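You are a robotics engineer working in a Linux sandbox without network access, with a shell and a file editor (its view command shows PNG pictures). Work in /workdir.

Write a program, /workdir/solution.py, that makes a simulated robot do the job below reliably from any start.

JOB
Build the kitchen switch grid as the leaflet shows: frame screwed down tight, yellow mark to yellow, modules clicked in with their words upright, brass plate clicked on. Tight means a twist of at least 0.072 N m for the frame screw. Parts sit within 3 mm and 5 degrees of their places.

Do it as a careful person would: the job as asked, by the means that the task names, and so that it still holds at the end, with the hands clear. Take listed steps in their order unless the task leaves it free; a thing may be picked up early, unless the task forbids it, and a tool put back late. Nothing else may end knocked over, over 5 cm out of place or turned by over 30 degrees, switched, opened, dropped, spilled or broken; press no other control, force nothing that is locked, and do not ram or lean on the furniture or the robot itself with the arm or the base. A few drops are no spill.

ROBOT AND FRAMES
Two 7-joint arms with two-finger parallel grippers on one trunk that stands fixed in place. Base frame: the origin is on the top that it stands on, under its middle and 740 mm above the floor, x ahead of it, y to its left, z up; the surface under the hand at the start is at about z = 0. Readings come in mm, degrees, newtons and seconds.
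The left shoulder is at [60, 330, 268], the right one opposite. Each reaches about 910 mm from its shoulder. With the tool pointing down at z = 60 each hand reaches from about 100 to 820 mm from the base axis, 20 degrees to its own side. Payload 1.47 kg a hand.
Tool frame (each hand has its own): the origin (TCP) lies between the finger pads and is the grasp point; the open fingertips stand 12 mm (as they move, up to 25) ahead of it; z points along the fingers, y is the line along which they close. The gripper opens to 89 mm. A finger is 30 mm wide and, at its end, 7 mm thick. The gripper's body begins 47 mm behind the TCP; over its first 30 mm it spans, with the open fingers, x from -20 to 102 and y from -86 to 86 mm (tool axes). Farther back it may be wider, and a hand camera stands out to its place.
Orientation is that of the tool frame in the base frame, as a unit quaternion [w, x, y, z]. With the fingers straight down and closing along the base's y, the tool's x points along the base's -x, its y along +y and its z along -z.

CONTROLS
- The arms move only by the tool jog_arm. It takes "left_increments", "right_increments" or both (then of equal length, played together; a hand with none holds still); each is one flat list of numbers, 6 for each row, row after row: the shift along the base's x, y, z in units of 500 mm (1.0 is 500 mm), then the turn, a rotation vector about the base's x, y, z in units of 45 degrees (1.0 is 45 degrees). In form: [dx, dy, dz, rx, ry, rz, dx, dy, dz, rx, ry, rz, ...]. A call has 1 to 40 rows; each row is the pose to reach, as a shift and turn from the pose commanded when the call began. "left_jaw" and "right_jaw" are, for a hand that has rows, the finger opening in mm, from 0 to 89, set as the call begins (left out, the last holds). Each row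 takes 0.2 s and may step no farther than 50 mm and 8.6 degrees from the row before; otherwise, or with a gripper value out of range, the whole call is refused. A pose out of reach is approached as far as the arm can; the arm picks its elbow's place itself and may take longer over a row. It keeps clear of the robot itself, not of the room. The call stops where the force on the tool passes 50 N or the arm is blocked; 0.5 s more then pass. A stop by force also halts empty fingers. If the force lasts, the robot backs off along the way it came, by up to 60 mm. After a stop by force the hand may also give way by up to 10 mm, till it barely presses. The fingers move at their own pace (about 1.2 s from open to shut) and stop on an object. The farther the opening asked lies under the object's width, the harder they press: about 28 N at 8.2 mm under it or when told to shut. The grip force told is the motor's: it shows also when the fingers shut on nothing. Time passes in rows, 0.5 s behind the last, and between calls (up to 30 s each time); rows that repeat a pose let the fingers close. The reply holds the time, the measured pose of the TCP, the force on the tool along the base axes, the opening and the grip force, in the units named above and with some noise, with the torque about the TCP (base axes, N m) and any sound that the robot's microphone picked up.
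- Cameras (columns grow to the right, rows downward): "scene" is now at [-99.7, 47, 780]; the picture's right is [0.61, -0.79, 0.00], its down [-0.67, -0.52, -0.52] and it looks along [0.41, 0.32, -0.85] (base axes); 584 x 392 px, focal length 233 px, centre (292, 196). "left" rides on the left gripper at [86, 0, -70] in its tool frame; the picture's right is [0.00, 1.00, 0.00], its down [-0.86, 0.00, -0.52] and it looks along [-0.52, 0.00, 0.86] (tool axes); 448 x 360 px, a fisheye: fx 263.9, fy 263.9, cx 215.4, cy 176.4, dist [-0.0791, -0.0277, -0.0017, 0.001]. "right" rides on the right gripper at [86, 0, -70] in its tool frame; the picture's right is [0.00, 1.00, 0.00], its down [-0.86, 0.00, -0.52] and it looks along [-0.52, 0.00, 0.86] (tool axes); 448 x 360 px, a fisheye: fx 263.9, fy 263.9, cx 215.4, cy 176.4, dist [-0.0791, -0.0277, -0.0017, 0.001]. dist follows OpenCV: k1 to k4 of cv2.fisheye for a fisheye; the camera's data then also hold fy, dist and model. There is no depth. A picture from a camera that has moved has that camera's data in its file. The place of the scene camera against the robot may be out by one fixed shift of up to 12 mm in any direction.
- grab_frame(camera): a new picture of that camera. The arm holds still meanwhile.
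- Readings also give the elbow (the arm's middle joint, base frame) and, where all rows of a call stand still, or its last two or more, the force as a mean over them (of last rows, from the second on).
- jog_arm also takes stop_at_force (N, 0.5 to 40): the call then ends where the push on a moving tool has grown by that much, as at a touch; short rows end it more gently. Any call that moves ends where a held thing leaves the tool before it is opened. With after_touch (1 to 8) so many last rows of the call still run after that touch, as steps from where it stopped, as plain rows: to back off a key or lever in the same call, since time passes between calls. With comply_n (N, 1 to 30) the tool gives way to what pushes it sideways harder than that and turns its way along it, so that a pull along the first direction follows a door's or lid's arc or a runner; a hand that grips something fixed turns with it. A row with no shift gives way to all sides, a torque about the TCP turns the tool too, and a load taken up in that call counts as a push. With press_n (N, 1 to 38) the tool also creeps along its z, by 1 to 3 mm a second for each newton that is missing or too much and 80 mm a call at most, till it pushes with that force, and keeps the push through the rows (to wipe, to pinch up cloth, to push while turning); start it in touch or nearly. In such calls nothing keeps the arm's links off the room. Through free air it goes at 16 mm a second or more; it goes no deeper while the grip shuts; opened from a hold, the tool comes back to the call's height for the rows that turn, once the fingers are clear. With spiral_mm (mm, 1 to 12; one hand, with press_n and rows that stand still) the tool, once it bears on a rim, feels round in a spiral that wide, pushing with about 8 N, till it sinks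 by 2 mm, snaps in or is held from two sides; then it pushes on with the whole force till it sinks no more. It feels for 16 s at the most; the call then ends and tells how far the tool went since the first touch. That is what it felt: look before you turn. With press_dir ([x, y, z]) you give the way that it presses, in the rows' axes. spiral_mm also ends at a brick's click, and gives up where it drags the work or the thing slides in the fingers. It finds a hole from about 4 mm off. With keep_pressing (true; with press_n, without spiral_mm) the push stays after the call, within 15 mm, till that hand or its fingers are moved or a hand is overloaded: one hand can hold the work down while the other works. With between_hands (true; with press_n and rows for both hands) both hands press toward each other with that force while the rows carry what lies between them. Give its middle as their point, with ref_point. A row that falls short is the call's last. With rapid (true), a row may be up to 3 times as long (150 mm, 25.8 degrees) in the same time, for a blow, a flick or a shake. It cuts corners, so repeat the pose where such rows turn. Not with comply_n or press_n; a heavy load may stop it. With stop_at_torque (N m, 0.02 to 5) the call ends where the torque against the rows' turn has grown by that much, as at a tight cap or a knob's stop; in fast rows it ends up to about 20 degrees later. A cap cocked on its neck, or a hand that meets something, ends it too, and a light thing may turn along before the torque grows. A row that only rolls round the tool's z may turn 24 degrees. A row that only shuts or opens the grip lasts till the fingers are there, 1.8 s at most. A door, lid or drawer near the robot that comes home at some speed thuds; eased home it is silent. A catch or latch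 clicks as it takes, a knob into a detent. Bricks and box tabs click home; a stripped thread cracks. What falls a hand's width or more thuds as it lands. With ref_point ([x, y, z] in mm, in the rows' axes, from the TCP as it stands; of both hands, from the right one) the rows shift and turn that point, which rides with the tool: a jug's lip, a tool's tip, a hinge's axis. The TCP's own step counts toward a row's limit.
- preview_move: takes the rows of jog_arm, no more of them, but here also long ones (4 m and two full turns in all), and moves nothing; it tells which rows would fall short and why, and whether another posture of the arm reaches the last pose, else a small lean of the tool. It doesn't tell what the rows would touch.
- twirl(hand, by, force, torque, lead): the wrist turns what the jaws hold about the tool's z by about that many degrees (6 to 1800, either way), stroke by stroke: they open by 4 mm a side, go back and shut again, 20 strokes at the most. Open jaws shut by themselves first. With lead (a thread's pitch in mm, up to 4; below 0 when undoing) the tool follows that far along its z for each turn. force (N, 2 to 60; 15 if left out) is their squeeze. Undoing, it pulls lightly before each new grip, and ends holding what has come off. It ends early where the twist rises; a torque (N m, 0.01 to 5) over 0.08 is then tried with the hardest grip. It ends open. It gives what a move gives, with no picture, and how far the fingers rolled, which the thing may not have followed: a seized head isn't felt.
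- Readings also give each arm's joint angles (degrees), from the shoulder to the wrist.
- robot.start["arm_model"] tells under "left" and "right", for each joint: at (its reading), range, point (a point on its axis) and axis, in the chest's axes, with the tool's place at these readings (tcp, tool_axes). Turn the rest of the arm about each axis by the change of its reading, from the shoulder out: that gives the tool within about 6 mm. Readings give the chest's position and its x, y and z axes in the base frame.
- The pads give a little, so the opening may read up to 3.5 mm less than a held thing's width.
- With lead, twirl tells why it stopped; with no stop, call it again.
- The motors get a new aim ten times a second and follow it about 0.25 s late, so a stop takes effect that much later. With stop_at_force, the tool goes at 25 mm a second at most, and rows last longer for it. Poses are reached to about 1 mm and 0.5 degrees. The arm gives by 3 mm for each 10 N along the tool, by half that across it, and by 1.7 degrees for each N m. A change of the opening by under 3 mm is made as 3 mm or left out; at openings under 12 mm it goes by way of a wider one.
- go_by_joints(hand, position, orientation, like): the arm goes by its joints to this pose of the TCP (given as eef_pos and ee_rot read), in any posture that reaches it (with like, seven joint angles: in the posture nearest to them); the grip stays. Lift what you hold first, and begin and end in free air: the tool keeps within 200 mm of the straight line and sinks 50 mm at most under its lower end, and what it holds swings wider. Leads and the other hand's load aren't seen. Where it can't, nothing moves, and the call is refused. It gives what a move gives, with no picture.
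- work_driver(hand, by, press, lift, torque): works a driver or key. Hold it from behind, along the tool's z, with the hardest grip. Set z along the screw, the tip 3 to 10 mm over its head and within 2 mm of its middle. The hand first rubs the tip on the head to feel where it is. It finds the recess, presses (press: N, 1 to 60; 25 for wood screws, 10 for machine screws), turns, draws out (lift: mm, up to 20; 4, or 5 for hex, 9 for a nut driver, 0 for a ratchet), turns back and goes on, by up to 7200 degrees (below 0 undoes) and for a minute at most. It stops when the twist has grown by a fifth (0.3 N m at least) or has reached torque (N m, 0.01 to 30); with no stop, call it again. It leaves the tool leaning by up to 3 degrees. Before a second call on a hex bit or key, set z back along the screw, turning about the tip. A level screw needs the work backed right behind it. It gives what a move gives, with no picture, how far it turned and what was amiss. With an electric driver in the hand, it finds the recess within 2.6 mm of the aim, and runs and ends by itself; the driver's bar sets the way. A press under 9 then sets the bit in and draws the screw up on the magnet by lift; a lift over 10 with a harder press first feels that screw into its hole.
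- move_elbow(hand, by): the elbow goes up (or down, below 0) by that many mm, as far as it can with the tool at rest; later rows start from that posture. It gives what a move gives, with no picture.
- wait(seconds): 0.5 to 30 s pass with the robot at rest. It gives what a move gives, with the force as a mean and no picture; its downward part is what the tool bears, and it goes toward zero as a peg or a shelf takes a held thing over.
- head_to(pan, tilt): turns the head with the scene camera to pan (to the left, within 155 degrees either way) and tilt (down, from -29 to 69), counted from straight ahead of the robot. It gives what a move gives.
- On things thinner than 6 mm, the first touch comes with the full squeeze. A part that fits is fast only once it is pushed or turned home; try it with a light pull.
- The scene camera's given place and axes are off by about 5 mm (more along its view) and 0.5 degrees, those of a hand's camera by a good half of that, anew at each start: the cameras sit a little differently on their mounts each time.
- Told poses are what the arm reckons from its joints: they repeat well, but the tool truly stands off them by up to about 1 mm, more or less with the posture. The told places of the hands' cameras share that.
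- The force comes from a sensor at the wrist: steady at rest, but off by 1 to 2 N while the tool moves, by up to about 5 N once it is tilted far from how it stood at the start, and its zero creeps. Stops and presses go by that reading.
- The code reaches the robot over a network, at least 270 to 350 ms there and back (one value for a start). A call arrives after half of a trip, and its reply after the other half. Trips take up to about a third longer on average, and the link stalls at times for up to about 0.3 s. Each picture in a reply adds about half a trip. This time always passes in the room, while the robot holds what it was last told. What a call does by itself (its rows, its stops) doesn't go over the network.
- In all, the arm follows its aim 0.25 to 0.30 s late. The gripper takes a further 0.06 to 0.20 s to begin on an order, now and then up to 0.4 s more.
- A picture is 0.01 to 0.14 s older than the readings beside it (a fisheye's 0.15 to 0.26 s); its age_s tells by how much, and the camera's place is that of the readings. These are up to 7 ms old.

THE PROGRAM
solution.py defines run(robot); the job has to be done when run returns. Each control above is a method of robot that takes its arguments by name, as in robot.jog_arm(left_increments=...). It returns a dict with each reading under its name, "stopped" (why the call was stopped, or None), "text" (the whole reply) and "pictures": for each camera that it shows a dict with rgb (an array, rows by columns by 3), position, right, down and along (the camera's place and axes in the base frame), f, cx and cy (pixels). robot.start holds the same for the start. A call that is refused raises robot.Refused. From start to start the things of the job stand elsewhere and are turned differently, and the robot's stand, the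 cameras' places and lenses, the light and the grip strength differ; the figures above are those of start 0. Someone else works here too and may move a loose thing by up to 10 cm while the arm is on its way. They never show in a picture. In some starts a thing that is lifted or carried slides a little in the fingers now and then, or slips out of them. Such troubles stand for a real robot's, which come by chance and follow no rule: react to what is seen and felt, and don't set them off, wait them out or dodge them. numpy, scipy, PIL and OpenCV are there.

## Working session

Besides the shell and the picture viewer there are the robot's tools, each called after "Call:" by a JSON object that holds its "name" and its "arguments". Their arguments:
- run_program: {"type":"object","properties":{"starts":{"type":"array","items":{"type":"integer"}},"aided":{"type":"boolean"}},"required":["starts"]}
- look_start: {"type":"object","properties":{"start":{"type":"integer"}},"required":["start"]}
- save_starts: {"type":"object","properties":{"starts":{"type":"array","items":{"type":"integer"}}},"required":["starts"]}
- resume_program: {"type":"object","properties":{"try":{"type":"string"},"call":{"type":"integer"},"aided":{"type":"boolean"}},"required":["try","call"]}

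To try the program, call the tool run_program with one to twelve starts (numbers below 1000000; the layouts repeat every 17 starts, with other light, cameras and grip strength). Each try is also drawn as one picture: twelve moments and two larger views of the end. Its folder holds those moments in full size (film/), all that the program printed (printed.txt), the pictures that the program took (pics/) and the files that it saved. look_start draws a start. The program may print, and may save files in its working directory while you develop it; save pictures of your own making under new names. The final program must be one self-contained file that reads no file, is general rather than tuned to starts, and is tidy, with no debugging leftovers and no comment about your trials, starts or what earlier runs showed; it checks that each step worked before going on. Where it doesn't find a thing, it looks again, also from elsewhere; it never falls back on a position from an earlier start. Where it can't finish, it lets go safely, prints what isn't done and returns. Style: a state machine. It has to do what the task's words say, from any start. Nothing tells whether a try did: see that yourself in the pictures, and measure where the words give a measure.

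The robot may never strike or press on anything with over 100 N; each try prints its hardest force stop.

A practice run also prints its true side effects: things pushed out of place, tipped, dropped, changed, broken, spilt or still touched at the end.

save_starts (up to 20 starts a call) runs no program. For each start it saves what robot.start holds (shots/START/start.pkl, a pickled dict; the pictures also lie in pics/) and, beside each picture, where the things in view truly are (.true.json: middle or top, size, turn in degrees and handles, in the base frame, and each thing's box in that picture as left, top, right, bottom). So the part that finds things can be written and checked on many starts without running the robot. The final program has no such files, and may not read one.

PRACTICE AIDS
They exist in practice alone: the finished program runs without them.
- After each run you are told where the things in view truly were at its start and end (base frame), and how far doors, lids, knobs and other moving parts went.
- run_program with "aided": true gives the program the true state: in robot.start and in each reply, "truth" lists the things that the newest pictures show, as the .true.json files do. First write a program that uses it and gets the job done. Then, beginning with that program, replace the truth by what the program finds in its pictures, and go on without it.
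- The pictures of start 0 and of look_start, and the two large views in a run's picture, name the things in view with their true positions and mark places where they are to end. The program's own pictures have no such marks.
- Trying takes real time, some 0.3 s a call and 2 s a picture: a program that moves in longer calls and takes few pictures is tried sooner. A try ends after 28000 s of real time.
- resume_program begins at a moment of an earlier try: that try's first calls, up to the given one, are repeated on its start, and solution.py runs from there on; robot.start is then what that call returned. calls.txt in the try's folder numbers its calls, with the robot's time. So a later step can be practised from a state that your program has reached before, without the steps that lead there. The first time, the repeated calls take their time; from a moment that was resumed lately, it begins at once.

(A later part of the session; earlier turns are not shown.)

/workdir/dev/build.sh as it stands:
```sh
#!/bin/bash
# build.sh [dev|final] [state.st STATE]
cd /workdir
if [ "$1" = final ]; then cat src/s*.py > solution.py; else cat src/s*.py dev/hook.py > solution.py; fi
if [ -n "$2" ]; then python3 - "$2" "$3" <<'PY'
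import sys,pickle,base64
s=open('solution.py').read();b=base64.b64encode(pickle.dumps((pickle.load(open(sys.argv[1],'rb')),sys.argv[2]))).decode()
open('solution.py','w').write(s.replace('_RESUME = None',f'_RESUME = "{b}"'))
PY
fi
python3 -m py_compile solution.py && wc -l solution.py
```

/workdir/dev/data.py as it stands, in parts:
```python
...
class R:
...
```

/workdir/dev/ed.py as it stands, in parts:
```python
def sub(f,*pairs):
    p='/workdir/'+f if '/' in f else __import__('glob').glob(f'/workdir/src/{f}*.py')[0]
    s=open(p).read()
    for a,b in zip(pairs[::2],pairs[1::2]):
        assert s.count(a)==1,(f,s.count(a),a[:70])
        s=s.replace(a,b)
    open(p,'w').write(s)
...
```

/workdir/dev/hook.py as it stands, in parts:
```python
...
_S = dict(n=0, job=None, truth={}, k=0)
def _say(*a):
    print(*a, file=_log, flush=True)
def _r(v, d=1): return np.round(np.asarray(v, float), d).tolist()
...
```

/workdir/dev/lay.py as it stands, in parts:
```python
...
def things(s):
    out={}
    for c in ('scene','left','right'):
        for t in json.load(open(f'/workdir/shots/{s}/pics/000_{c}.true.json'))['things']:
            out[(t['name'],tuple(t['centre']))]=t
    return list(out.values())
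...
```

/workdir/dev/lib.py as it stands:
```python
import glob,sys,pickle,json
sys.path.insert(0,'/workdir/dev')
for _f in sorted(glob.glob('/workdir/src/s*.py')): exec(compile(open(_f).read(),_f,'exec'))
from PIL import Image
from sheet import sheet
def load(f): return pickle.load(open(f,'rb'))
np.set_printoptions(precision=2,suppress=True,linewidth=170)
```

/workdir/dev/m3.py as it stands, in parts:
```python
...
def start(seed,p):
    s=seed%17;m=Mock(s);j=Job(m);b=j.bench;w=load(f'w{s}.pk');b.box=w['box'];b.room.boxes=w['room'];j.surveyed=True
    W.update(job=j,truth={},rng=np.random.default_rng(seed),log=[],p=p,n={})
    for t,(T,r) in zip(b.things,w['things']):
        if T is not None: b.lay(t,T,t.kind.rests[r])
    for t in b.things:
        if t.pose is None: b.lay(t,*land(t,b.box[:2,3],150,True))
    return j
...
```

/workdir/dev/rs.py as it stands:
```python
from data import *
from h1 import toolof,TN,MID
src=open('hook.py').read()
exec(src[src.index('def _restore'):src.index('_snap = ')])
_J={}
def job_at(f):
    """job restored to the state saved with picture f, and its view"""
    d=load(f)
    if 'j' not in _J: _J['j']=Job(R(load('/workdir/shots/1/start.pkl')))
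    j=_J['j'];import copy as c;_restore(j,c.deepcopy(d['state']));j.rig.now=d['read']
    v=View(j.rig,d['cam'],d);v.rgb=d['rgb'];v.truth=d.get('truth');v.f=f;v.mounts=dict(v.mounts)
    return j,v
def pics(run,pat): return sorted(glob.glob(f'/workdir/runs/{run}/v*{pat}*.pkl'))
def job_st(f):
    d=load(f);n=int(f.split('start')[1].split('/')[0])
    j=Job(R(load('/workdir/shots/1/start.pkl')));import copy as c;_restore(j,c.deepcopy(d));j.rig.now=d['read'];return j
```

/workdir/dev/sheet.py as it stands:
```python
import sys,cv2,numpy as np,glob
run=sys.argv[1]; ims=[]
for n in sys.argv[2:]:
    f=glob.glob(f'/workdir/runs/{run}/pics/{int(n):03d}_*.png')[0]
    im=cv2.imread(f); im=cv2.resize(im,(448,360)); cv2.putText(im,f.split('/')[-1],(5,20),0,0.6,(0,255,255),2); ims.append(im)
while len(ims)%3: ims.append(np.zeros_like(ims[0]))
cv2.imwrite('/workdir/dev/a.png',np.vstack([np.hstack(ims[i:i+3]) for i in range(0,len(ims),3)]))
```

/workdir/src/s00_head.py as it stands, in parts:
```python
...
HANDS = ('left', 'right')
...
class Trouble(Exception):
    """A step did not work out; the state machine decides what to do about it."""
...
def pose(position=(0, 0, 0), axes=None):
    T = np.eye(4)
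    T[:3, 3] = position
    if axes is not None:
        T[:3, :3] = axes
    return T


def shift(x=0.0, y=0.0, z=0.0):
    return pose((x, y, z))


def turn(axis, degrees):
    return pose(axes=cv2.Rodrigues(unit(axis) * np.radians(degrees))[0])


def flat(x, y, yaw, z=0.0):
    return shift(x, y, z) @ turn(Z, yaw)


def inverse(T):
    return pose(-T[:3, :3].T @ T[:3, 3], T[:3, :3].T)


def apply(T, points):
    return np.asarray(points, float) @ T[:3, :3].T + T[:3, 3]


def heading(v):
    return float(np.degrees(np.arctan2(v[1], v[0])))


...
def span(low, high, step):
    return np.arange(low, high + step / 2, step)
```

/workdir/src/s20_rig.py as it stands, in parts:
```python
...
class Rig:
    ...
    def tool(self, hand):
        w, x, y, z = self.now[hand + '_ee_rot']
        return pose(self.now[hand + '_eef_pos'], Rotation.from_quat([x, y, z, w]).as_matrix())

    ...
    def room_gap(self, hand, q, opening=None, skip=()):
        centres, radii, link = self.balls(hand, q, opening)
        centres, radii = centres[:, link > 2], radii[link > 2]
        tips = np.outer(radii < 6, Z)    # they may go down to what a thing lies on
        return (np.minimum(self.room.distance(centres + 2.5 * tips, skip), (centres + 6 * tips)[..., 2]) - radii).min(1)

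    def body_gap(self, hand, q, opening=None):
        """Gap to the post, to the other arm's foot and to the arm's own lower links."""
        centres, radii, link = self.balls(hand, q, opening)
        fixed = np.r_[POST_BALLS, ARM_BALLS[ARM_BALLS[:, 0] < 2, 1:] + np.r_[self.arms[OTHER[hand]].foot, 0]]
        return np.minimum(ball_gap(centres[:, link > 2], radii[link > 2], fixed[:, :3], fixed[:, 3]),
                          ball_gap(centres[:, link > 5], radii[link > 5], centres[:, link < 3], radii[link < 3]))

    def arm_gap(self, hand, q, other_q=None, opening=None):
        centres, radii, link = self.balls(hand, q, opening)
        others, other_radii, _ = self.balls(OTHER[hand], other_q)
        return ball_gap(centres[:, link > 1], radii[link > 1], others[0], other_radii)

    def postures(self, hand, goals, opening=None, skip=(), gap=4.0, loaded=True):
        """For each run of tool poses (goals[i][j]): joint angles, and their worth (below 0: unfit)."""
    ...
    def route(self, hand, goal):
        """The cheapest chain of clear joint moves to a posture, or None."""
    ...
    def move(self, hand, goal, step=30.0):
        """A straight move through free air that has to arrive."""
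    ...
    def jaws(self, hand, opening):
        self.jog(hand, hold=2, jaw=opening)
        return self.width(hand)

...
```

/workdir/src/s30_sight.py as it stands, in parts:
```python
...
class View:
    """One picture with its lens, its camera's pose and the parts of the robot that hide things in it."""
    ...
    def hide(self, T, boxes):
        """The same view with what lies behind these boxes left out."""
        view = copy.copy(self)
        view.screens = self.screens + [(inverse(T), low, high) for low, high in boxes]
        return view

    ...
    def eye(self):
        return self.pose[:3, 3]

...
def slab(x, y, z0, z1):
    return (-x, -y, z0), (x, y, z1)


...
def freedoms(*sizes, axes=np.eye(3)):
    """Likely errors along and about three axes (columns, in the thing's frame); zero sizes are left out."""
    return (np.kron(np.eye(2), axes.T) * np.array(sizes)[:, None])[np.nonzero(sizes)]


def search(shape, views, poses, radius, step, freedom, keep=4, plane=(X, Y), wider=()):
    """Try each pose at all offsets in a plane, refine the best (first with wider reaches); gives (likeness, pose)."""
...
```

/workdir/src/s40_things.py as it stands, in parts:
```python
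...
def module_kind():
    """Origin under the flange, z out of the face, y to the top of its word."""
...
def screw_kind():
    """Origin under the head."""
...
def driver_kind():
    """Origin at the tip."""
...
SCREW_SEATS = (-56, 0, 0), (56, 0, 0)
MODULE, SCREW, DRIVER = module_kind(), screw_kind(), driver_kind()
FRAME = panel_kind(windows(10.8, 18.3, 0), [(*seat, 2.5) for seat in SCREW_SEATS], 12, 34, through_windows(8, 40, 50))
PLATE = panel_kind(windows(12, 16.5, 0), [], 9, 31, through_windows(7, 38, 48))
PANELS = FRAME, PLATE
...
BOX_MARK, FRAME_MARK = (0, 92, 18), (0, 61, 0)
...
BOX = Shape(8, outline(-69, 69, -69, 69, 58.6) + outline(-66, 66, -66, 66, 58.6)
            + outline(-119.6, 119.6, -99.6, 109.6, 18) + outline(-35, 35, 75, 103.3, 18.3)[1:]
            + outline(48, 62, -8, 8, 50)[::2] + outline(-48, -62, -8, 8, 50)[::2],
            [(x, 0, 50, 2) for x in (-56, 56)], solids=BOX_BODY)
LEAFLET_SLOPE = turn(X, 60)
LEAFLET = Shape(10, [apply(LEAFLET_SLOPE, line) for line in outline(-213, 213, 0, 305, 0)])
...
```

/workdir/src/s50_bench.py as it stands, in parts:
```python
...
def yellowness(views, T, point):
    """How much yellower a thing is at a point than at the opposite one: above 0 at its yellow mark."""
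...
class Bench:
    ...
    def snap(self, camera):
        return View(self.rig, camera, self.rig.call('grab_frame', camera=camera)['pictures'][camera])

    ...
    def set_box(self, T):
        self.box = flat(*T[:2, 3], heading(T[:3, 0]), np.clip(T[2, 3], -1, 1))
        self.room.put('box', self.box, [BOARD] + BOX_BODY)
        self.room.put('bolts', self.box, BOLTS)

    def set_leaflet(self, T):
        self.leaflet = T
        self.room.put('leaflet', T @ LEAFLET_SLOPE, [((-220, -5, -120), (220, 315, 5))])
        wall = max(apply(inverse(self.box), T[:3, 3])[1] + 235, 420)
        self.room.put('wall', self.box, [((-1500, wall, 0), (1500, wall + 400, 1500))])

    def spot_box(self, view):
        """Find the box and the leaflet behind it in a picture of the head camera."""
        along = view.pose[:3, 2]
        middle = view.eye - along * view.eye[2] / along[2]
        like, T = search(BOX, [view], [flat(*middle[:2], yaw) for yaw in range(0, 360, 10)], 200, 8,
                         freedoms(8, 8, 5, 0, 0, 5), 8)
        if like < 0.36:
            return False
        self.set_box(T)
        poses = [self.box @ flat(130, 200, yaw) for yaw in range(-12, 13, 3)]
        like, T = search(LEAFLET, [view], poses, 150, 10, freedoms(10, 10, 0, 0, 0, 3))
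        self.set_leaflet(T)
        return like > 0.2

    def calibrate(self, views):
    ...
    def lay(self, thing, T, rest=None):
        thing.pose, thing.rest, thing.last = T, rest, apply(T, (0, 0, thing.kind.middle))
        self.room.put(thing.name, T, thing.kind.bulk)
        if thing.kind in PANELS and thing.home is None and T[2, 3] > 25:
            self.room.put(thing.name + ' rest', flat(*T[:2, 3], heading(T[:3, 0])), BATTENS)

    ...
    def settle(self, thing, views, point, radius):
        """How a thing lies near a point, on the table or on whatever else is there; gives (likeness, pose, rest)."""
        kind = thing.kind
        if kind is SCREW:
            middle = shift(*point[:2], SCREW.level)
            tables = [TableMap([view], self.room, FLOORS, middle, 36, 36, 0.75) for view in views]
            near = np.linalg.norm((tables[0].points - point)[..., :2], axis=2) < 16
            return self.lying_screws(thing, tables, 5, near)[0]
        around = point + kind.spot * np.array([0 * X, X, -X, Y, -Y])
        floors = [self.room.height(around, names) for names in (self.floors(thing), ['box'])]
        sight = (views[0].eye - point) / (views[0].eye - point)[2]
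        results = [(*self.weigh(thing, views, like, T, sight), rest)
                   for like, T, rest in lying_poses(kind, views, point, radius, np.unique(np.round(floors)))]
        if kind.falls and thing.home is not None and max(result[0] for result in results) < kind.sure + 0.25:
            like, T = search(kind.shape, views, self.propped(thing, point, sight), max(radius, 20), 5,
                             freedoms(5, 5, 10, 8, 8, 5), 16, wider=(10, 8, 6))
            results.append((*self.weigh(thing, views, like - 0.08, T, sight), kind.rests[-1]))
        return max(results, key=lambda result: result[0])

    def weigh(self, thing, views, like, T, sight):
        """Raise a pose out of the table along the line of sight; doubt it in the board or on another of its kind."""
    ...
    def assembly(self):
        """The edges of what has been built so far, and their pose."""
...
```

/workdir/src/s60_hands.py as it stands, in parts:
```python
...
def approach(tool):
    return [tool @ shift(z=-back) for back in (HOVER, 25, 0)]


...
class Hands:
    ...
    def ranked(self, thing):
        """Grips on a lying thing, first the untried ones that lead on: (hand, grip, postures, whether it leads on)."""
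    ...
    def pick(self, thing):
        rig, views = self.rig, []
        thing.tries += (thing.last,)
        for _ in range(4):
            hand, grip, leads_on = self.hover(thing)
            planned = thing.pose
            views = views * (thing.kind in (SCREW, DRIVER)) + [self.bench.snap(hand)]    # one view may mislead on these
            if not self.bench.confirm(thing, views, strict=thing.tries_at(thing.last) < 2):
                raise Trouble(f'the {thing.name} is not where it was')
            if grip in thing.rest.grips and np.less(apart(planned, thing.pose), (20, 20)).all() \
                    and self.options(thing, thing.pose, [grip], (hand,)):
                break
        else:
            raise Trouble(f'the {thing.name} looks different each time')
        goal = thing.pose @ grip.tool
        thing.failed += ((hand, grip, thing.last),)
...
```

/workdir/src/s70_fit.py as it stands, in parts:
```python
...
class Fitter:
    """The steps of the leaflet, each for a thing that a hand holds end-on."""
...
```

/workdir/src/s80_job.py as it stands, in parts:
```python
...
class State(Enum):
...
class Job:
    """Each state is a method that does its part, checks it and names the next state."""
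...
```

```bash
cd /workdir/dev; head -20 data.py; cat > q41.py <<'E'
from rs import *
import sys
np.set_printoptions(precision=1,suppress=True,linewidth=200)
for f in ('/workdir/runs/055_start129/s0043_pick_frame.st',glob.glob('/workdir/runs/050_start112/s*pick_frame.st')[0]):
    j=job_st(f); rig=j.rig; t=j.things[0]
    print(f,t.last,heading(t.pose[:3,0]))
    print({n:np.round(b[0][0][:3,3]).tolist() for n,b in rig.room.boxes.items()})
    for h in HANDS:
        for g in t.rest.grips:
            goals=np.array([approach(t.pose@g.tool)])
            q,w=rig.postures(h,goals,g.opening,(t.name,t.name+' rest'),gap=1.0,loaded=False)
            qq=q[0]
            print(h,np.round(g.tool[:3,3]),g.cost,round(heading(-(t.pose@g.tool)[:3,0])),'w',w.round(1),'body',rig.body_gap(h,qq,g.opening).min().round(),'room',rig.room_gap(h,qq,g.opening,(t.name,t.name+' rest')).min().round(),qq[-1].round())
    for hand,grip,run,l in j.hands.ranked(t): print('  ranked',hand,grip.cost,l,rig.route(hand,run[0]) is not None, rig.arm_gap(hand,run,opening=50).min())
E
python3 q41.py
```

```text
from lib import *
import lay,time
class R:
    Refused=Exception
    def __init__(s,st): s.start=st
def rig_of(s):
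    st=load(f'/workdir/shots/{s}/start.pkl');return Rig(R(st)),st
def view_of(rig,f):
    d=load(f);rig.now=d['read'];v=View(rig,d['cam'],d);v.rgb=d['rgb'];v.truth=d.get('truth');v.f=f;v.tool={h:rig.tool(h) for h in HANDS};v.w={h:rig.width(h) for h in HANDS};return v
def start_views(rig,st):
    rig.now=st;out=[]
    for c in ('scene','left','right'):
        v=View(rig,c,st['pictures'][c]);v.rgb=st['pictures'][c]['rgb'];out.append(v)
    return out
def views(rig,s,tag): return [view_of(rig,f) for f in sorted(glob.glob(f'/workdir/sv/{s}/*{tag}.pkl'))]
_T={}
def truth(s):
    if s not in _T:
        out={(t['name'],tuple(t['centre'])):t for t in lay.things(s)}
        for f in glob.glob(f'/workdir/sv/{s}/*survey.pkl'):Traceback (most recent call last):
  File "/workdir/dev/q41.py", line 1, in <module>
    from rs import *
  File "/workdir/dev/rs.py", line 1, in <module>
    from data import *
  File "/workdir/dev/data.py", line 1, in <module>
    from lib import *
  File "/workdir/dev/lib.py", line 5, in <module>
    from sheet import sheet
  File "/workdir/dev/sheet.py", line 2, in <module>
    run=sys.argv[1]; ims=[]
        ~~~~~~~~^^^
IndexError: list index out of range
```

```bash
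cd /workdir/dev; mv sheet.py pics_sheet.py; find /workdir -name "sheet*" | head; grep -h "sheet(" *.py | cut -c1-170 | sed 's/.*\(sheet(.*\)/\1/' | sort | uniq -c | sort -rn | head -12; cat lib.py
```

```text
      2 sheet(ims[:24],'a.png',6,1,lab[:24]);print(len(ims))
      1 sheet(ims[:40],'a.png',8,1,lab[:40]);print(len(ims))
      1 sheet(ims[:2],'a.png',2)
      1 sheet(ims[:16],'a.png',6)
      1 sheet(ims[:16],'a.png',4,1.7,list(range(17)))
      1 sheet(ims[9:],'b.png',3,1.3,list(range(9,17)))
      1 sheet(ims2,'b.png',9)
      1 sheet(ims,out,cols,sc,[f.split('/')[-1] for f in files])
      1 sheet(ims,'a.png',9,1,lab)
      1 sheet(ims,'a.png',7,1,lab)
      1 sheet(ims,'a.png',5)
      1 sheet(ims,'a.png',4,1)
import glob,sys,pickle,json
sys.path.insert(0,'/workdir/dev')
for _f in sorted(glob.glob('/workdir/src/s*.py')): exec(compile(open(_f).read(),_f,'exec'))
from PIL import Image
from sheet import sheet
def load(f): return pickle.load(open(f,'rb'))
np.set_printoptions(precision=2,suppress=True,linewidth=170)
```

```bash
cd /workdir/dev; cat > sheet.py <<'E'
import cv2, numpy as np
from PIL import Image
def sheet(ims, out, cols=3, sc=1, labels=None):
    ims = [cv2.resize(np.uint8(np.asarray(im))[..., :3].copy(), None, fx=sc, fy=sc, interpolation=cv2.INTER_CUBIC) for im in ims]
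    h, w = max(i.shape[0] for i in ims), max(i.shape[1] for i in ims)
    S = np.zeros((h * -(-len(ims) // cols), w * cols, 3), np.uint8)
    for k, im in enumerate(ims):
        if labels: cv2.putText(im, str(labels[k]), (3, 14), 0, 0.45, (255, 255, 0), 1)
        S[k // cols * h:k // cols * h + im.shape[0], k % cols * w:k % cols * w + im.shape[1]] = im
    Image.fromarray(S).save(out)
E
python3 q41.py
```

```text
/workdir/runs/055_start129/s0043_pick_frame.st [164.5  72.   34.6] -102.69462453160295
{'left foot': [60.0, 330.0, 12.0], 'right foot': [60.0, -330.0, 12.0], 'post': [0.0, 0.0, 20.0], 'box': [345.0, -150.0, -11.0], 'bolts': [257.0, -46.0, 22.0], 'leaflet': [152.0, -160.0, 106.0], 'wall': [960.0, -150.0, 750.0], 'frame': [164.0, 72.0, 29.0], 'frame rest': [175.0, 121.0, 11.0], 'brass plate': [515.0, 85.0, 27.0], 'brass plate rest': [505.0, 36.0, 11.0], 'block': [415.0, -365.0, 10.0], 'screwdriver': [327.0, -590.0, 8.0], 'oven switch': [471.0, -402.0, 12.0], 'hob switch': [348.0, -311.0, 12.0], 'neon': [293.0, -415.0, 12.0], 'fridge switch': [564.0, -150.0, 12.0], 'middle fuse': [602.0, -358.0, 12.0], 'right fuse': [603.0, -328.0, 12.0], 'left screw': [566.0, -360.0, 3.0], 'right screw': [336.0, -460.0, 3.0]}
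left [ -0. -31.  15.] 0.0 -13 w [-183.6] body 37.0 room -45.0 [  49.  -21.   30.  170.   21.   30. -133.]
left [ -0. -31.  15.] 2.0 167 w [-183.6] body 37.0 room -45.0 [ 98. -21. -30. 170. -21.  30.  75.]
left [  4. -31.  15.] 10.0 -13 w [-271.9] body 31.0 room -67.0 [  49.  -13.   30.  162.    4.   38. -118.]
left [  4. -31.  15.] 12.0 167 w [-271.9] body 31.0 room -67.0 [104. -13. -30. 162. -17.  40.  77.]
left [ -4. -31.  15.] 10.0 -13 w [-139.4] body 44.0 room -34.0 [  52.  -25.   30.  176.   45.   23. -153.]
left [ -4. -31.  15.] 12.0 167 w [-139.4] body 44.0 room -34.0 [ 90. -26. -30. 178. -20.  18.  67.]
left [-0. 31. 15.] 0.0 -13 w [-224.1] body 61.0 room -55.0 [  36.  -12.   30.  164.   13.   28. -139.]
left [-0. 31. 15.] 2.0 167 w [-224.1] body 93.0 room -55.0 [ 90. -13. -30. 164. -13.  28.  60.]
left [ 4. 31. 15.] 10.0 -13 w [-253.4] body 46.0 room -62.0 [  37.   -6.   30.  156.   -4.   38. -122.]
left [ 4. 31. 15.] 12.0 167 w [-253.4] body 88.0 room -62.0 [ 96.  -6. -30. 156. -15.  39.  66.]
left [-4. 31. 15.] 10.0 -13 w [-192.7] body 75.0 room -47.0 [  37.  -16.   30.  168.   40.   22. -163.]
left [-4. 31. 15.] 12.0 167 w [-192.7] body 84.0 room -47.0 [ 37. -16.  30. 168.  40.  22.  17.]
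right [ -0. -31.  15.] 0.0 -13 w [-183.6] body 37.0 room -45.0 [110.  10. -30. 140.  10.  32. -95.]
right [ -0. -31.  15.] 2.0 167 w [-183.6] body 37.0 room -45.0 [ 49.  10.  30. 140. -10.  32.  99.]
right [  4. -31.  15.] 10.0 -13 w [-271.9] body 31.0 room -67.0 [ 48.   6.  30. 150. -11.  16. -79.]
right [  4. -31.  15.] 12.0 167 w [-271.9] body 31.0 room -67.0 [111.   6. -30. 150.   8.  16.  87.]
right [ -4. -31.  15.] 10.0 -13 w [-139.4] body 44.0 room -34.0 [109.  17. -30. 129.  12.  47. -97.]
right [ -4. -31.  15.] 12.0 167 w [-139.4] body 44.0 room -34.0 [ 50.  17.  30. 129. -11.  47. 100.]
right [-0. 31. 15.] 0.0 -13 w [-224.1] body 61.0 room -55.0 [ 102.   10.  -30.  140.   10.   32. -103.]
right [-0. 31. 15.] 2.0 167 w [-224.1] body 93.0 room -55.0 [102.  10. -30. 140.  10.  32.  77.]
right [ 4. 31. 15.] 10.0 -13 w [-253.4] body 46.0 room -62.0 [ 103.    6.  -30.  149.   14.   16. -107.]
right [ 4. 31. 15.] 12.0 167 w [-253.4] body 88.0 room -62.0 [ 40.   6.  30. 149.  -6.  16.  87.]
right [-4. 31. 15.] 10.0 -13 w [-192.7] body 75.0 room -47.0 [ 101.   17.  -30.  129.   10.   47. -103.]
right [-4. 31. 15.] 12.0 167 w [-192.7] body 97.0 room -47.0 [ 42.  17.  30. 129. -13.  47.  94.]
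/workdir/runs/050_start112/s0043_pick_frame.st [164.3  71.5  34. ] -102.69693027397369
{'left foot': [60.0, 330.0, 12.0], 'right foot': [60.0, -330.0, 12.0], 'post': [0.0, 0.0, 20.0], 'box': [345.0, -150.0, -11.0], 'bolts': [257.0, -46.0, 22.0], 'leaflet': [675.0, -243.0, 104.0], 'wall': [984.0, -151.0, 750.0], 'frame': [164.0, 71.0, 28.0], 'frame rest': [175.0, 120.0, 11.0], 'brass plate': [515.0, 85.0, 26.0], 'brass plate rest': [505.0, 36.0, 11.0], 'block': [415.0, -365.0, 10.0], 'screwdriver': [324.0, -589.0, 8.0], 'oven switch': [470.0, -402.0, 12.0], 'hob switch': [348.0, -311.0, 12.0], 'neon': [293.0, -414.0, 12.0], 'fridge switch': [228.0, -342.0, 12.0], 'middle fuse': [190.0, -105.0, 12.0], 'right fuse': [181.0, -253.0, 12.0], 'left screw': [135.0, -173.0, 3.0], 'right screw': [336.0, -458.0, 3.0]}
left [ -0. -31.  15.] 0.0 -13 w [10.9] body 37.0 room 33.0 [  74.  -18.    0.  170.    0.   28. -119.]
left [ -0. -31.  15.] 2.0 167 w [10.9] body 37.0 room 33.0 [ 74. -18.   0. 170.   0.  28.  61.]
left [  4. -31.  15.] 10.0 -13 w [8.1] body 30.0 room 28.0 [  77.  -11.    0.  162.   -7.   38. -110.]
left [  4. -31.  15.] 12.0 167 w [8.1] body 30.0 room 28.0 [ 77. -11.   0. 162.  -7.  38.  70.]
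left [ -4. -31.  15.] 10.0 -13 w [0.1] body 44.0 room 28.0 [  52.  -25.   30.  176.   45.   23. -153.]
left [ -4. -31.  15.] 12.0 167 w [0.1] body 44.0 room 28.0 [ 52. -25.  30. 176.  45.  23.  27.]
left [-0. 31. 15.] 0.0 -13 w [20.] body 60.0 room 33.0 [  63.  -11.    0.  164.   -0.   27. -130.]
left [-0. 31. 15.] 2.0 167 w [24.4] body 93.0 room 33.0 [ 63. -11.   0. 164.  -0.  27.  50.]
left [ 4. 31. 15.] 10.0 -13 w [14.3] body 46.0 room 28.0 [  66.   -5.    0.  156.  -10.   38. -118.]
left [ 4. 31. 15.] 12.0 167 w [25.] body 88.0 room 28.0 [ 67.  -5.   0. 156. -10.  38.  62.]
left [-4. 31. 15.] 10.0 -13 w [11.9] body 74.0 room 28.0 [  62.  -14.    0.  170.   21.   18. -150.]
left [-4. 31. 15.] 12.0 167 w [11.8] body 97.0 room 28.0 [ 62. -14.   0. 170.  21.  18.  30.]
right [ -0. -31.  15.] 0.0 -13 w [10.9] body 37.0 room 33.0 [ 80.   9.   0. 140.  -0.  31. -88.]
right [ -0. -31.  15.] 2.0 167 w [10.9] body 37.0 room 33.0 [ 80.   9.   0. 140.  -0.  31.  92.]
right [  4. -31.  15.] 10.0 -13 w [8.1] body 30.0 room 28.0 [ 80.   5.   0. 150.  -2.  15. -86.]
right [  4. -31.  15.] 12.0 167 w [8.1] body 30.0 room 28.0 [ 80.   5.   0. 150.  -2.  15.  94.]
right [ -4. -31.  15.] 10.0 -13 w [13.5] body 44.0 room 28.0 [ 80.  15.   0. 130.   1.  46. -88.]
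right [ -4. -31.  15.] 12.0 167 w [13.5] body 44.0 room 28.0 [ 80.  15.   0. 130.   1.  46.  92.]
right [-0. 31. 15.] 0.0 -13 w [20.] body 60.0 room 33.0 [ 71.   9.   0. 140.  -0.  31. -96.]
right [-0. 31. 15.] 2.0 167 w [25.] body 93.0 room 33.0 [ 71.   9.   0. 140.  -0.  31.  84.]
right [ 4. 31. 15.] 10.0 -13 w [14.3] body 46.0 room 28.0 [  71.    5.    0.  149.    4.   16. -100.]
right [ 4. 31. 15.] 12.0 167 w [25.] body 88.0 room 28.0 [ 71.   5.   0. 149.   4.  16.  80.]
right [-4. 31. 15.] 10.0 -13 w [25.] body 74.0 room 28.0 [ 72.  15.   0. 129.  -1.  46. -95.]
right [-4. 31. 15.] 12.0 167 w [25.] body 97.0 room 28.0 [ 72.  15.   0. 129.  -1.  46.  85.]
  ranked right 0.0 True True 128.14309931977942
  ranked left 0.0 True True 244.30362350521483
  ranked right 2.0 True True 128.14309931971874
  ranked left 2.0 True True 244.30362350510296
  ranked right 0.0 True True 87.7056718899212
  ranked left 0.0 True True 240.6552540109318
  ranked right 2.0 True True 87.67636591374759
  ranked left 2.0 True True 240.65525401083676
  ranked right 10.0 True True 98.91587211036659
  ranked right 10.0 True True 45.65406348391525
  ranked left 10.0 True True 182.5224955661298
  ranked right 12.0 True True 156.29290580791317
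  ranked right 12.0 True True 98.92055817656433
  ranked right 12.0 True True 45.65260511299476
  ranked left 12.0 True True 182.5622343720919
  ranked left 10.0 True True 272.4221517495234
  ranked left 12.0 True True 272.42215174907085
  ranked right 10.0 True True 125.66602614398556
  ranked left 10.0 True True 183.06614673837458
  ranked right 12.0 True True 125.66602614398039
  ranked left 12.0 True True 183.12616957348996
  ranked left 10.0 True True 269.50198873528217
  ranked left 12.0 True True 269.5019887348033
  ranked right 10.0 False True 155.54212377812286
```

Call:
{"name": "save_starts", "arguments": {"starts": [129,200,201,202,203,204,205,206,207,208,209,210,211,212,213,214,215,216,217,218]}}

```text
shots/129: start.pkl, pics/000_scene.true.json, pics/000_right.true.json, pics/000_left.true.json
shots/200: start.pkl, pics/000_scene.true.json, pics/000_right.true.json, pics/000_left.true.json
shots/201: start.pkl, pics/000_scene.true.json, pics/000_right.true.json, pics/000_left.true.json
shots/202: start.pkl, pics/000_scene.true.json, pics/000_right.true.json, pics/000_left.true.json
shots/203: start.pkl, pics/000_scene.true.json, pics/000_right.true.json, pics/000_left.true.json
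shots/204: start.pkl, pics/000_scene.true.json, pics/000_right.true.json, pics/000_left.true.json
shots/205: start.pkl, pics/000_scene.true.json, pics/000_right.true.json, pics/000_left.true.json
shots/206: start.pkl, pics/000_scene.true.json, pics/000_right.true.json, pics/000_left.true.json
shots/207: start.pkl, pics/000_scene.true.json, pics/000_right.true.json, pics/000_left.true.json
shots/208: start.pkl, pics/000_scene.true.json, pics/000_right.true.json, pics/000_left.true.json
shots/209: start.pkl, pics/000_scene.true.json, pics/000_right.true.json, pics/000_left.true.json
shots/210: start.pkl, pics/000_scene.true.json, pics/000_right.true.json, pics/000_left.true.json
shots/211: start.pkl, pics/000_scene.true.json, pics/000_right.true.json, pics/000_left.true.json
shots/212: start.pkl, pics/000_scene.true.json, pics/000_right.true.json, pics/000_left.true.json
shots/213: start.pkl, pics/000_scene.true.json, pics/000_right.true.json, pics/000_left.true.json
shots/214: start.pkl, pics/000_scene.true.json, pics/000_right.true.json, pics/000_left.true.json
shots/215: start.pkl, pics/000_scene.true.json, pics/000_right.true.json, pics/000_left.true.json
shots/216: start.pkl, pics/000_scene.true.json, pics/000_right.true.json, pics/000_left.true.json
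shots/217: start.pkl, pics/000_scene.true.json, pics/000_right.true.json, pics/000_left.true.json
shots/218: start.pkl, pics/000_scene.true.json, pics/000_right.true.json, pics/000_left.true.json
```

```bash
cd /workdir; ls runs/*/pics/001_scene.png | wc -l; ls runs/*/v0001*.pkl | wc -l; cat runs/051_start129/pics/001_scene.json; python3 -c "
import json;d=json.load(open('shots/1/pics/000_scene.true.json'));print(json.dumps(d)[:900])"
```

```text
93
73
{"position": [-92.3, -14.6, 773.6], "right": [-0.2116, -0.9773, 0.0], "down": [-0.8758, 0.1896, -0.4439], "along": [0.4339, -0.094, -0.8961], "f": 261.8, "cx": 292.0, "cy": 196.0, "age_s": 0.043}{"time_s": 0.0, "things": [{"name": "grid frame", "centre": [241.0, 287.0, 28.0], "size": [146.0, 146.0, 12.0], "yaw": -120.0, "tilt": 0, "foot_top_z": [22.0, 34.0], "box": [196, 170, 261, 228]}, {"name": "frame screw", "centre": [501.0, 34.0, 3.0], "size": [9.0, 9.0, 24.0], "yaw": -77.0, "tilt": 83, "foot_top_z": [-4.0, 10.0]}, {"name": "frame screw", "centre": [517.0, -137.0, 3.0], "size": [9.0, 9.0, 24.0], "yaw": 74.0, "tilt": 83, "foot_top_z": [-4.0, 10.0]}, {"name": "oven switch", "centre": [350.0, -153.0, 13.0], "size": [26.0, 42.0, 38.0], "yaw": 166.0, "tilt": 83, "foot_top_z": [-3.0, 28.0], "box": [363, 186, 378, 201]}, {"name": "hob switch", "centre": [193.0, -143.0, 13.0], "size": [26.0, 42.0, 38.0], "yaw": 61.0, "tilt": 83, "foot_top_z": [-3.0, 28.0], "box": [355, 229, 372, 246]}, {"name": "fridge switch", "centre": [274.0, -203.0, 13.0], "size": [26.0, 42.0, 38.0], "yaw": 59.
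```

```bash
cd /workdir/dev; cat > q42.py <<'E'
from data import *
def cases():
    for d in sorted(glob.glob('/workdir/shots/*'),key=lambda s:int(s.split('/')[-1])):
        st=load(d+'/start.pkl'); yield d.split('/')[-1],st,st['pictures']['scene']
    seen=set()
    for f in sorted(glob.glob('/workdir/runs/0[3-9]*/pics/001_scene.png')):
        n=int(f.split('start')[1].split('/')[0])
        if n in seen: continue
        seen.add(n)
        p=json.load(open(f[:-3]+'json')); p['rgb']=np.array(Image.open(f).convert('RGB'))
        yield 'r%d'%n,load(f'/workdir/shots/{n%17}/start.pkl'),p
def leaflet_truth(n):
    return [t for t in lay.things(n%17) if t['name']=='leaflet'][0]
if __name__=='__main__':
  for name,st,p in cases():
    n=int(name.lstrip('r')); j=Job(R(st)); view=View(j.rig,'scene',p); lt=leaflet_truth(n)
    along=view.pose[:3,2]; middle=view.eye-along*view.eye[2]/along[2]
    like,T=search(BOX,[view],[flat(*middle[:2],yaw) for yaw in range(0,360,10)],200,8,freedoms(8,8,5,0,0,5),8)
    out=[]
    for flip in (0,180):
        B=flat(*T[:2,3],heading(T[:3,0])+flip)
        l2,L=search(LEAFLET,[view],[B@flat(130,200,yaw) for yaw in range(-12,13,3)],150,10,freedoms(10,10,0,0,0,3))
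        err=np.linalg.norm(apply(L@LEAFLET_SLOPE,(0,152,0))[:2]-lt['centre'][:2])
        out.append(f'leaf {l2:.2f} err {err:4.0f} rel {apply(inverse(B),L[:3,3])[:2].round()}')
    print(f'{name:5s} L{n%17:<2d} box {like:.2f} yel {yellowness([view],T,BOX_MARK):5.2f}',' | '.join(out),flush=True)
E
timeout 570 python3 q42.py
```

```text
0     L0  box 0.46 yel -0.11 leaf 0.70 err   23 rel [ 87. 185.] | leaf 0.13 err  592 rel [272. 109.]
1     L1  box 0.54 yel -0.02 leaf 0.68 err    9 rel [149. 239.] | leaf 0.21 err  527 rel [87. 89.]
2     L2  box 0.50 yel -0.02 leaf 0.69 err   12 rel [137. 213.] | leaf 0.22 err  447 rel [-19.  58.]
3     L3  box 0.62 yel -0.03 leaf 0.79 err   15 rel [151. 232.] | leaf 0.28 err  512 rel [-17.  95.]
4     L4  box 0.51 yel -0.02 leaf 0.78 err   23 rel [120. 191.] | leaf 0.25 err  471 rel [10. 92.]
5     L5  box 0.55 yel -0.03 leaf 0.76 err   13 rel [192. 223.] | leaf 0.23 err  483 rel [-1. 58.]
6     L6  box 0.56 yel  0.06 leaf 0.74 err    7 rel [100. 213.] | leaf 0.17 err  469 rel [-20.  91.]
7     L7  box 0.51 yel -0.04 leaf 0.78 err    9 rel [ 90. 199.] | leaf 0.20 err  426 rel [ 0. 61.]
8     L8  box 0.61 yel  0.64 leaf 0.78 err   24 rel [ 94. 215.] | leaf 0.17 err  745 rel [279. 267.]
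9     L9  box 0.57 yel -0.04 leaf 0.78 err   13 rel [121. 149.] | leaf 0.21 err  495 rel [144. 109.]Traceback (most recent call last):
  File "/workdir/dev/q42.py", line 16, in <module>
    n=int(name.lstrip('r')); j=Job(R(st)); view=View(j.rig,'scene',p); lt=leaflet_truth(n)
                                                                          ~~~~~~~~~~~~~^^^
  File "/workdir/dev/q42.py", line 13, in leaflet_truth
    return [t for t in lay.things(n%17) if t['name']=='leaflet'][0]
           ~~~~~~~~~~~~~~~~~~~~~~~~~~~~~~~~~~~~~~~~~~~~~~~~~~~~~^^^
IndexError: list index out of range
```

```bash
cd /workdir/dev; python3 - <<'E'
s=open('q42.py').read()
s=s.replace("return [t for t in lay.things(n%17) if t['name']=='leaflet'][0]","return ([t for t in lay.things(n%17) if t['name']=='leaflet'] or [dict(centre=[0,0,0])])[0]")
s=s.replace("  for name,st,p in cases():\n","  for name,st,p in list(cases())[10:]:\n")
open('q42.py','w').write(s)
E
timeout 570 python3 q42.py > q42.txt; wc -l q42.txt; awk '{a=$8;b=$(NF-5); for(i=1;i<=NF;i++) if($i=="leaf"){v[++k]=$(i+1)}; m=(v[k]>v[k-1])?v[k]:v[k-1]; n=(v[k]>v[k-1])?v[k-1]:v[k]; if (m<0.62||n>0.3||v[k]>v[k-1]||$4<0.45) print}' q42.txt
```

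```text
89 q42.txt
13    L13 box 0.63 yel -0.04 leaf 0.57 err   21 rel [139. 222.] | leaf 0.26 err  478 rel [16. 60.]
129   L10 box 0.52 yel -0.01 leaf 0.28 err  215 rel [109.  61.] | leaf 0.47 err  693 rel [ 87. 225.]
202   L15 box 0.47 yel -0.00 leaf 0.78 err   28 rel [112. 210.] | leaf 0.37 err  682 rel [ -5. 283.]
210   L6  box 0.53 yel -0.03 leaf 0.46 err   27 rel [ 94. 199.] | leaf 0.17 err  474 rel [84. 59.]
r26   L9  box 0.62 yel -0.07 leaf 0.57 err   15 rel [119. 147.] | leaf 0.25 err  479 rel [141. 102.]
r34   L0  box 0.50 yel -0.04 leaf 0.53 err   29 rel [ 92. 186.] | leaf 0.22 err  582 rel [128. 179.]
r46   L12 box 0.57 yel  0.02 leaf 0.58 err   32 rel [ 93. 204.] | leaf 0.20 err  515 rel [103.  90.]
r101  L16 box 0.51 yel -0.06 leaf 0.57 err   18 rel [118. 209.] | leaf 0.24 err  453 rel [-2. 59.]
r108  L6  box 0.56 yel  0.00 leaf 0.61 err   20 rel [ 98. 203.] | leaf 0.19 err  475 rel [91. 60.]
r93   L8  box 0.56 yel  0.57 leaf 0.60 err   23 rel [ 95. 209.] | leaf 0.13 err  556 rel [ 56. 156.]
r111  L9  box 0.59 yel -0.03 leaf 0.60 err   11 rel [129. 160.] | leaf 0.24 err  460 rel [ 90. 101.]
r121  L2  box 0.59 yel -0.17 leaf 0.46 err   24 rel [139. 206.] | leaf 0.24 err  496 rel [-23.  98.]
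r122  L3  box 0.51 yel -0.01 leaf 0.54 err   17 rel [149. 225.] | leaf 0.22 err  516 rel [17. 96.]
r128  L9  box 0.56 yel -0.03 leaf 0.58 err    1 rel [125. 155.] | leaf 0.26 err  477 rel [149.  97.]
r129  L10 box 0.51 yel -0.02 leaf 0.28 err  249 rel [21. 60.] | leaf 0.49 err  691 rel [ 90. 223.]
```

```bash
cd /workdir; cat dev/build_drop.sh; cat dev/drop*.py 2>/dev/null | head -60; python3 - <<'E'
import json,glob
fs=sorted(glob.glob('runs/051_start121/pics/*.json'),key=lambda f:int(f.split('/')[-1].split('_')[0]))
print(' '.join(f.split('/')[-1][:-5] for f in fs[55:110]))
E
```

```text
#!/bin/bash
# build_drop.sh "{'*':1}" [state.st STATE]
cd /workdir; spec="$1"; shift; dev/build.sh dev "$@"; sed "s/DROPSPEC/$spec/" dev/drop.py >> solution.py; python3 -m py_compile solution.py


# ---- development: deliberate drops at random places of the carrying paths
_follow = Rig.follow
_D = dict(left={}, rng=None, busy=False, n=0)
_DROPS = DROPSPEC
def _follow2(self, hand, route, splits=3):
    job = _S['job']; t = job and job.thing
    if _D['rng'] is None: _D['rng'] = np.random.default_rng(int(self.robot.start['pictures']['left']['rgb'].sum()) if 'rgb' in self.robot.start['pictures']['left'] else 1)
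    if not t or t.hand != hand or _D['busy'] or not len(route): return _follow(self, hand, route, splits)
    rng = _D['rng']; left = _D['left'].setdefault(t.name, _DROPS.get(t.name, _DROPS.get('*', 0)))
    if left <= 0 or (t.grip.use == 'pass' and rng.random() < 0.5): return _follow(self, hand, route, splits)
    _D['left'][t.name] -= 1; _D['busy'] = True
    try:
        k = rng.integers(len(route)); _follow(self, hand, route[:k]); here = self.joints(hand)
        _follow(self, hand, [here + (route[k] - here) * rng.uniform(0.05, 1)])
    finally: _D['busy'] = False
    _say('## DROP', t.name, _r(apply(self.tool(hand) @ t.in_hand, (0, 0, t.kind.middle))))
    job.troubles = job.turns = 0; _D['n'] += 1
    self.jaws(hand, t.grip.opening + 2); self.jaws(hand, 0)
    raise Trouble('DROP')
Rig.follow = _follow2
_nx = Job.next
def _next(self):
    if self.thing and self.thing.done and self.thing.name == list(_DROPS)[-1] and not self.thing.hand and not (self.thing.kind is DRIVER and self.astray(self.thing)): print('drops made', _D['n']); return State.END
    return _nx(self)
Job.next = _next
MOST_TROUBLES = 10
319_right 320_left 330_left 333_right 336_left 341_right 344_left 357_right 366_right 367_left 377_left 380_right 383_left 386_right 389_left 392_right 400_right 402_right 406_right 411_right 413_right 417_right 421_right 423_right 433_right 435_right 440_right 444_left 446_left 448_left 450_left 452_left 456_right 458_right 460_right 462_right 464_right 466_right 468_left 471_left 473_left 475_left 477_left 479_left 481_right 483_right 485_right 488_right 490_right 492_right 495_right 500_right 504_right 506_right 515_right
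```

```bash
cd /workdir; python3 dev/pics_sheet.py 051_start121 377 380 386 389 392 400 402 406 411
```

```text
(no output)
```

View /workdir/dev/a.png

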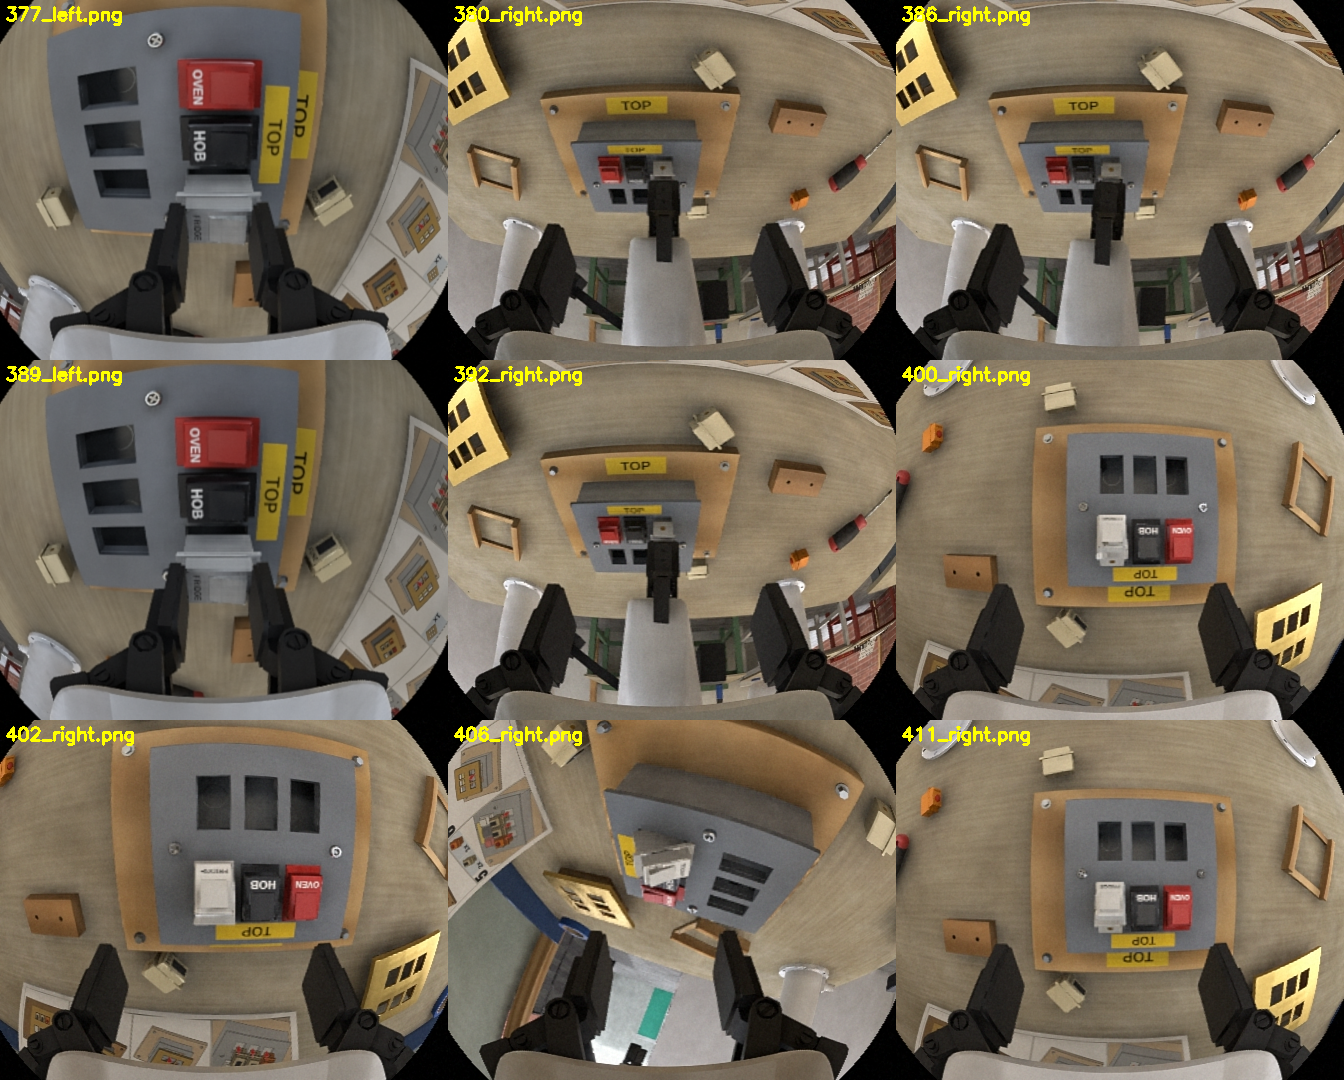

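```bash
cd /workdir/dev; cat ed.py; cat > e51.py <<'E'
from ed import *
sub('s50','''        if like < 0.36:
            return False
        self.set_box(T)
        poses = [self.box @ flat(130, 200, yaw) for yaw in range(-12, 13, 3)]
        like, T = search(LEAFLET, [view], poses, 150, 10, freedoms(10, 10, 0, 0, 0, 3))
        self.set_leaflet(T)
        return like > 0.2
''','''        ends = [flat(*T[:2, 3], heading(T[:3, 0]) + yaw) for yaw in (0, 180)]    # from afar they look alike
        leaflets = [search(LEAFLET, [view], [end @ flat(130, 200, yaw) for yaw in range(-12, 13, 3)], 150, 10,
                           freedoms(10, 10, 0, 0, 0, 3)) for end in ends]
        i = int(leaflets[1][0] > leaflets[0][0])
        self.set_box(ends[i])
        self.set_leaflet(leaflets[i][1])
        return like > 0.36 and leaflets[i][0] > max(0.35, leaflets[1 - i][0] + 0.1)
''',
'''        around = point + kind.spot * np.array([0 * X, X, -X, Y, -Y])
''','''        if kind is MODULE and self.frame is not None:
            views = [view.hide(self.frame, [*self.assembly()[0].solids, slab(73, 73, -44, -1.5)]) for view in views]
        around = point + kind.spot * np.array([0 * X, X, -X, Y, -Y])
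''',
'''        return max(results, key=lambda result: result[0])

    def weigh(''','''        for poses in self.in_windows(point) if kind is MODULE else ():
            like, T = search(kind.shape, views, poses, 3, 3, freedoms(2, 2, 4, 6, 6, 2))
            results.append((*self.weigh(thing, views, like, T, sight), FACE_UP))
        return max(results, key=lambda result: result[0])

    def in_windows(self, point):
        """For each free window of the frame near a point, the poses of a module that has fallen into it."""
        for thing in self.things if self.frame is not None else ():
            if thing.kind is MODULE and not thing.done:
                seat = self.frame @ shift(*thing.seat)
                if np.linalg.norm((seat[:3, 3] - point)[:2]) < 25:
                    yield [seat @ turn(X, a) @ turn(Y, b) @ shift(z=z)
                           for a in span(-24, 24, 8) for b in span(-16, 16, 8) for z in (12, 16, 20)]

    def weigh(''')
sub('s40','''MODULE, SCREW, DRIVER = module_kind(), screw_kind(), driver_kind()
''','''MODULE, SCREW, DRIVER = module_kind(), screw_kind(), driver_kind()
FACE_UP = MODULE.rests[2]
''')
sub('s60','''            views = views * (thing.kind in (SCREW, DRIVER)) + [self.bench.snap(hand)]    # one view may mislead on these
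''','''            views.append(self.bench.snap(hand))
''')
E
python3 e51.py
cat > drop2.py <<'E'


# ---- development: deliberate drops over the seat
_feel = Fitter.feel_in
_D = dict(left={}, rng=None, n=0)
_DROPS = DROPSPEC
def _feel2(self, t, goal, *a):
    rig, hand, job = self.rig, t.hand, _S['job']
    if _D['rng'] is None: _D['rng'] = np.random.default_rng(int(_time.time()))
    rng = _D['rng']; left = _D['left'].setdefault(t.name, _DROPS.get(t.name, _DROPS.get('*', 0) * (t.kind is MODULE)))
    if left <= 0: return _feel(self, t, goal, *a)
    _D['left'][t.name] -= 1; size = rng.choice([0.4, 1, 2])
    pivot = rig.tool(hand) @ shift(z=25)
    T = pose(np.r_[rng.normal(0, 2 * size, 2), rng.uniform(0, 12) + 3 * size]) @ pivot @ turn(Y, rng.normal(0, 7 * size)) @ shift(z=-25)
    try: rig.move(hand, T)
    except Refusal: pass
    _say('## DROP', t.name, size, _r(apply(rig.tool(hand) @ t.in_hand, (0, 0, t.kind.middle))))
    job.troubles = job.turns = 0; _D['n'] += 1
    rig.jaws(hand, t.grip.opening + 2); rig.move(hand, shift(z=30) @ rig.tool(hand)); rig.jaws(hand, 0)
    raise Trouble('DROP')
Fitter.feel_in = _feel2
_nx = Job.next
def _next(self):
    if self.thing and self.thing.done and self.thing.name == 'right fuse': print('drops made', _D['n']); return State.END
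    return _nx(self)
Job.next = _next
MOST_TROUBLES = 5
E
sed 's/dev\/drop.py/dev\/drop2.py/' build_drop.sh > build_drop2.sh; chmod +x build_drop2.sh; ls ../runs/055_start126/*pick_oven* ../runs/055_start121/*pick_oven*; cd ..; dev/build_drop2.sh "{'*':2}" $(ls runs/055_start126/s*pick_oven*.st | head -1) PICK
```

```text
def sub(f,*pairs):
    p='/workdir/'+f if '/' in f else __import__('glob').glob(f'/workdir/src/{f}*.py')[0]
    s=open(p).read()
    for a,b in zip(pairs[::2],pairs[1::2]):
        assert s.count(a)==1,(f,s.count(a),a[:70])
        s=s.replace(a,b)
    open(p,'w').write(s)
def between(f,a,b,new):
    p=__import__('glob').glob(f'/workdir/src/{f}*.py')[0];s=open(p).read()
    assert s.count(a)==1,(f,a);i=s.index(a);k=len(s) if b is None else s.index(b,i)
    open(p,'w').write(s[:i]+new+s[k:])
../runs/055_start121/s0236_pick_ovenswitch.st
../runs/055_start121/s0250_pick_ovenswitch.st
../runs/055_start121/s0271_pick_ovenswitch.st
../runs/055_start121/s0289_pick_ovenswitch.st
../runs/055_start121/v0240_pick_ovenswitch.pkl
../runs/055_start121/v0255_pick_ovenswitch.pkl
../runs/055_start121/v0276_pick_ovenswitch.pkl
../runs/055_start121/v0294_pick_ovenswitch.pkl
../runs/055_start126/s0209_pick_ovenswitch.st
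../runs/055_start126/v0213_pick_ovenswitch.pkl
2371 solution.py
```

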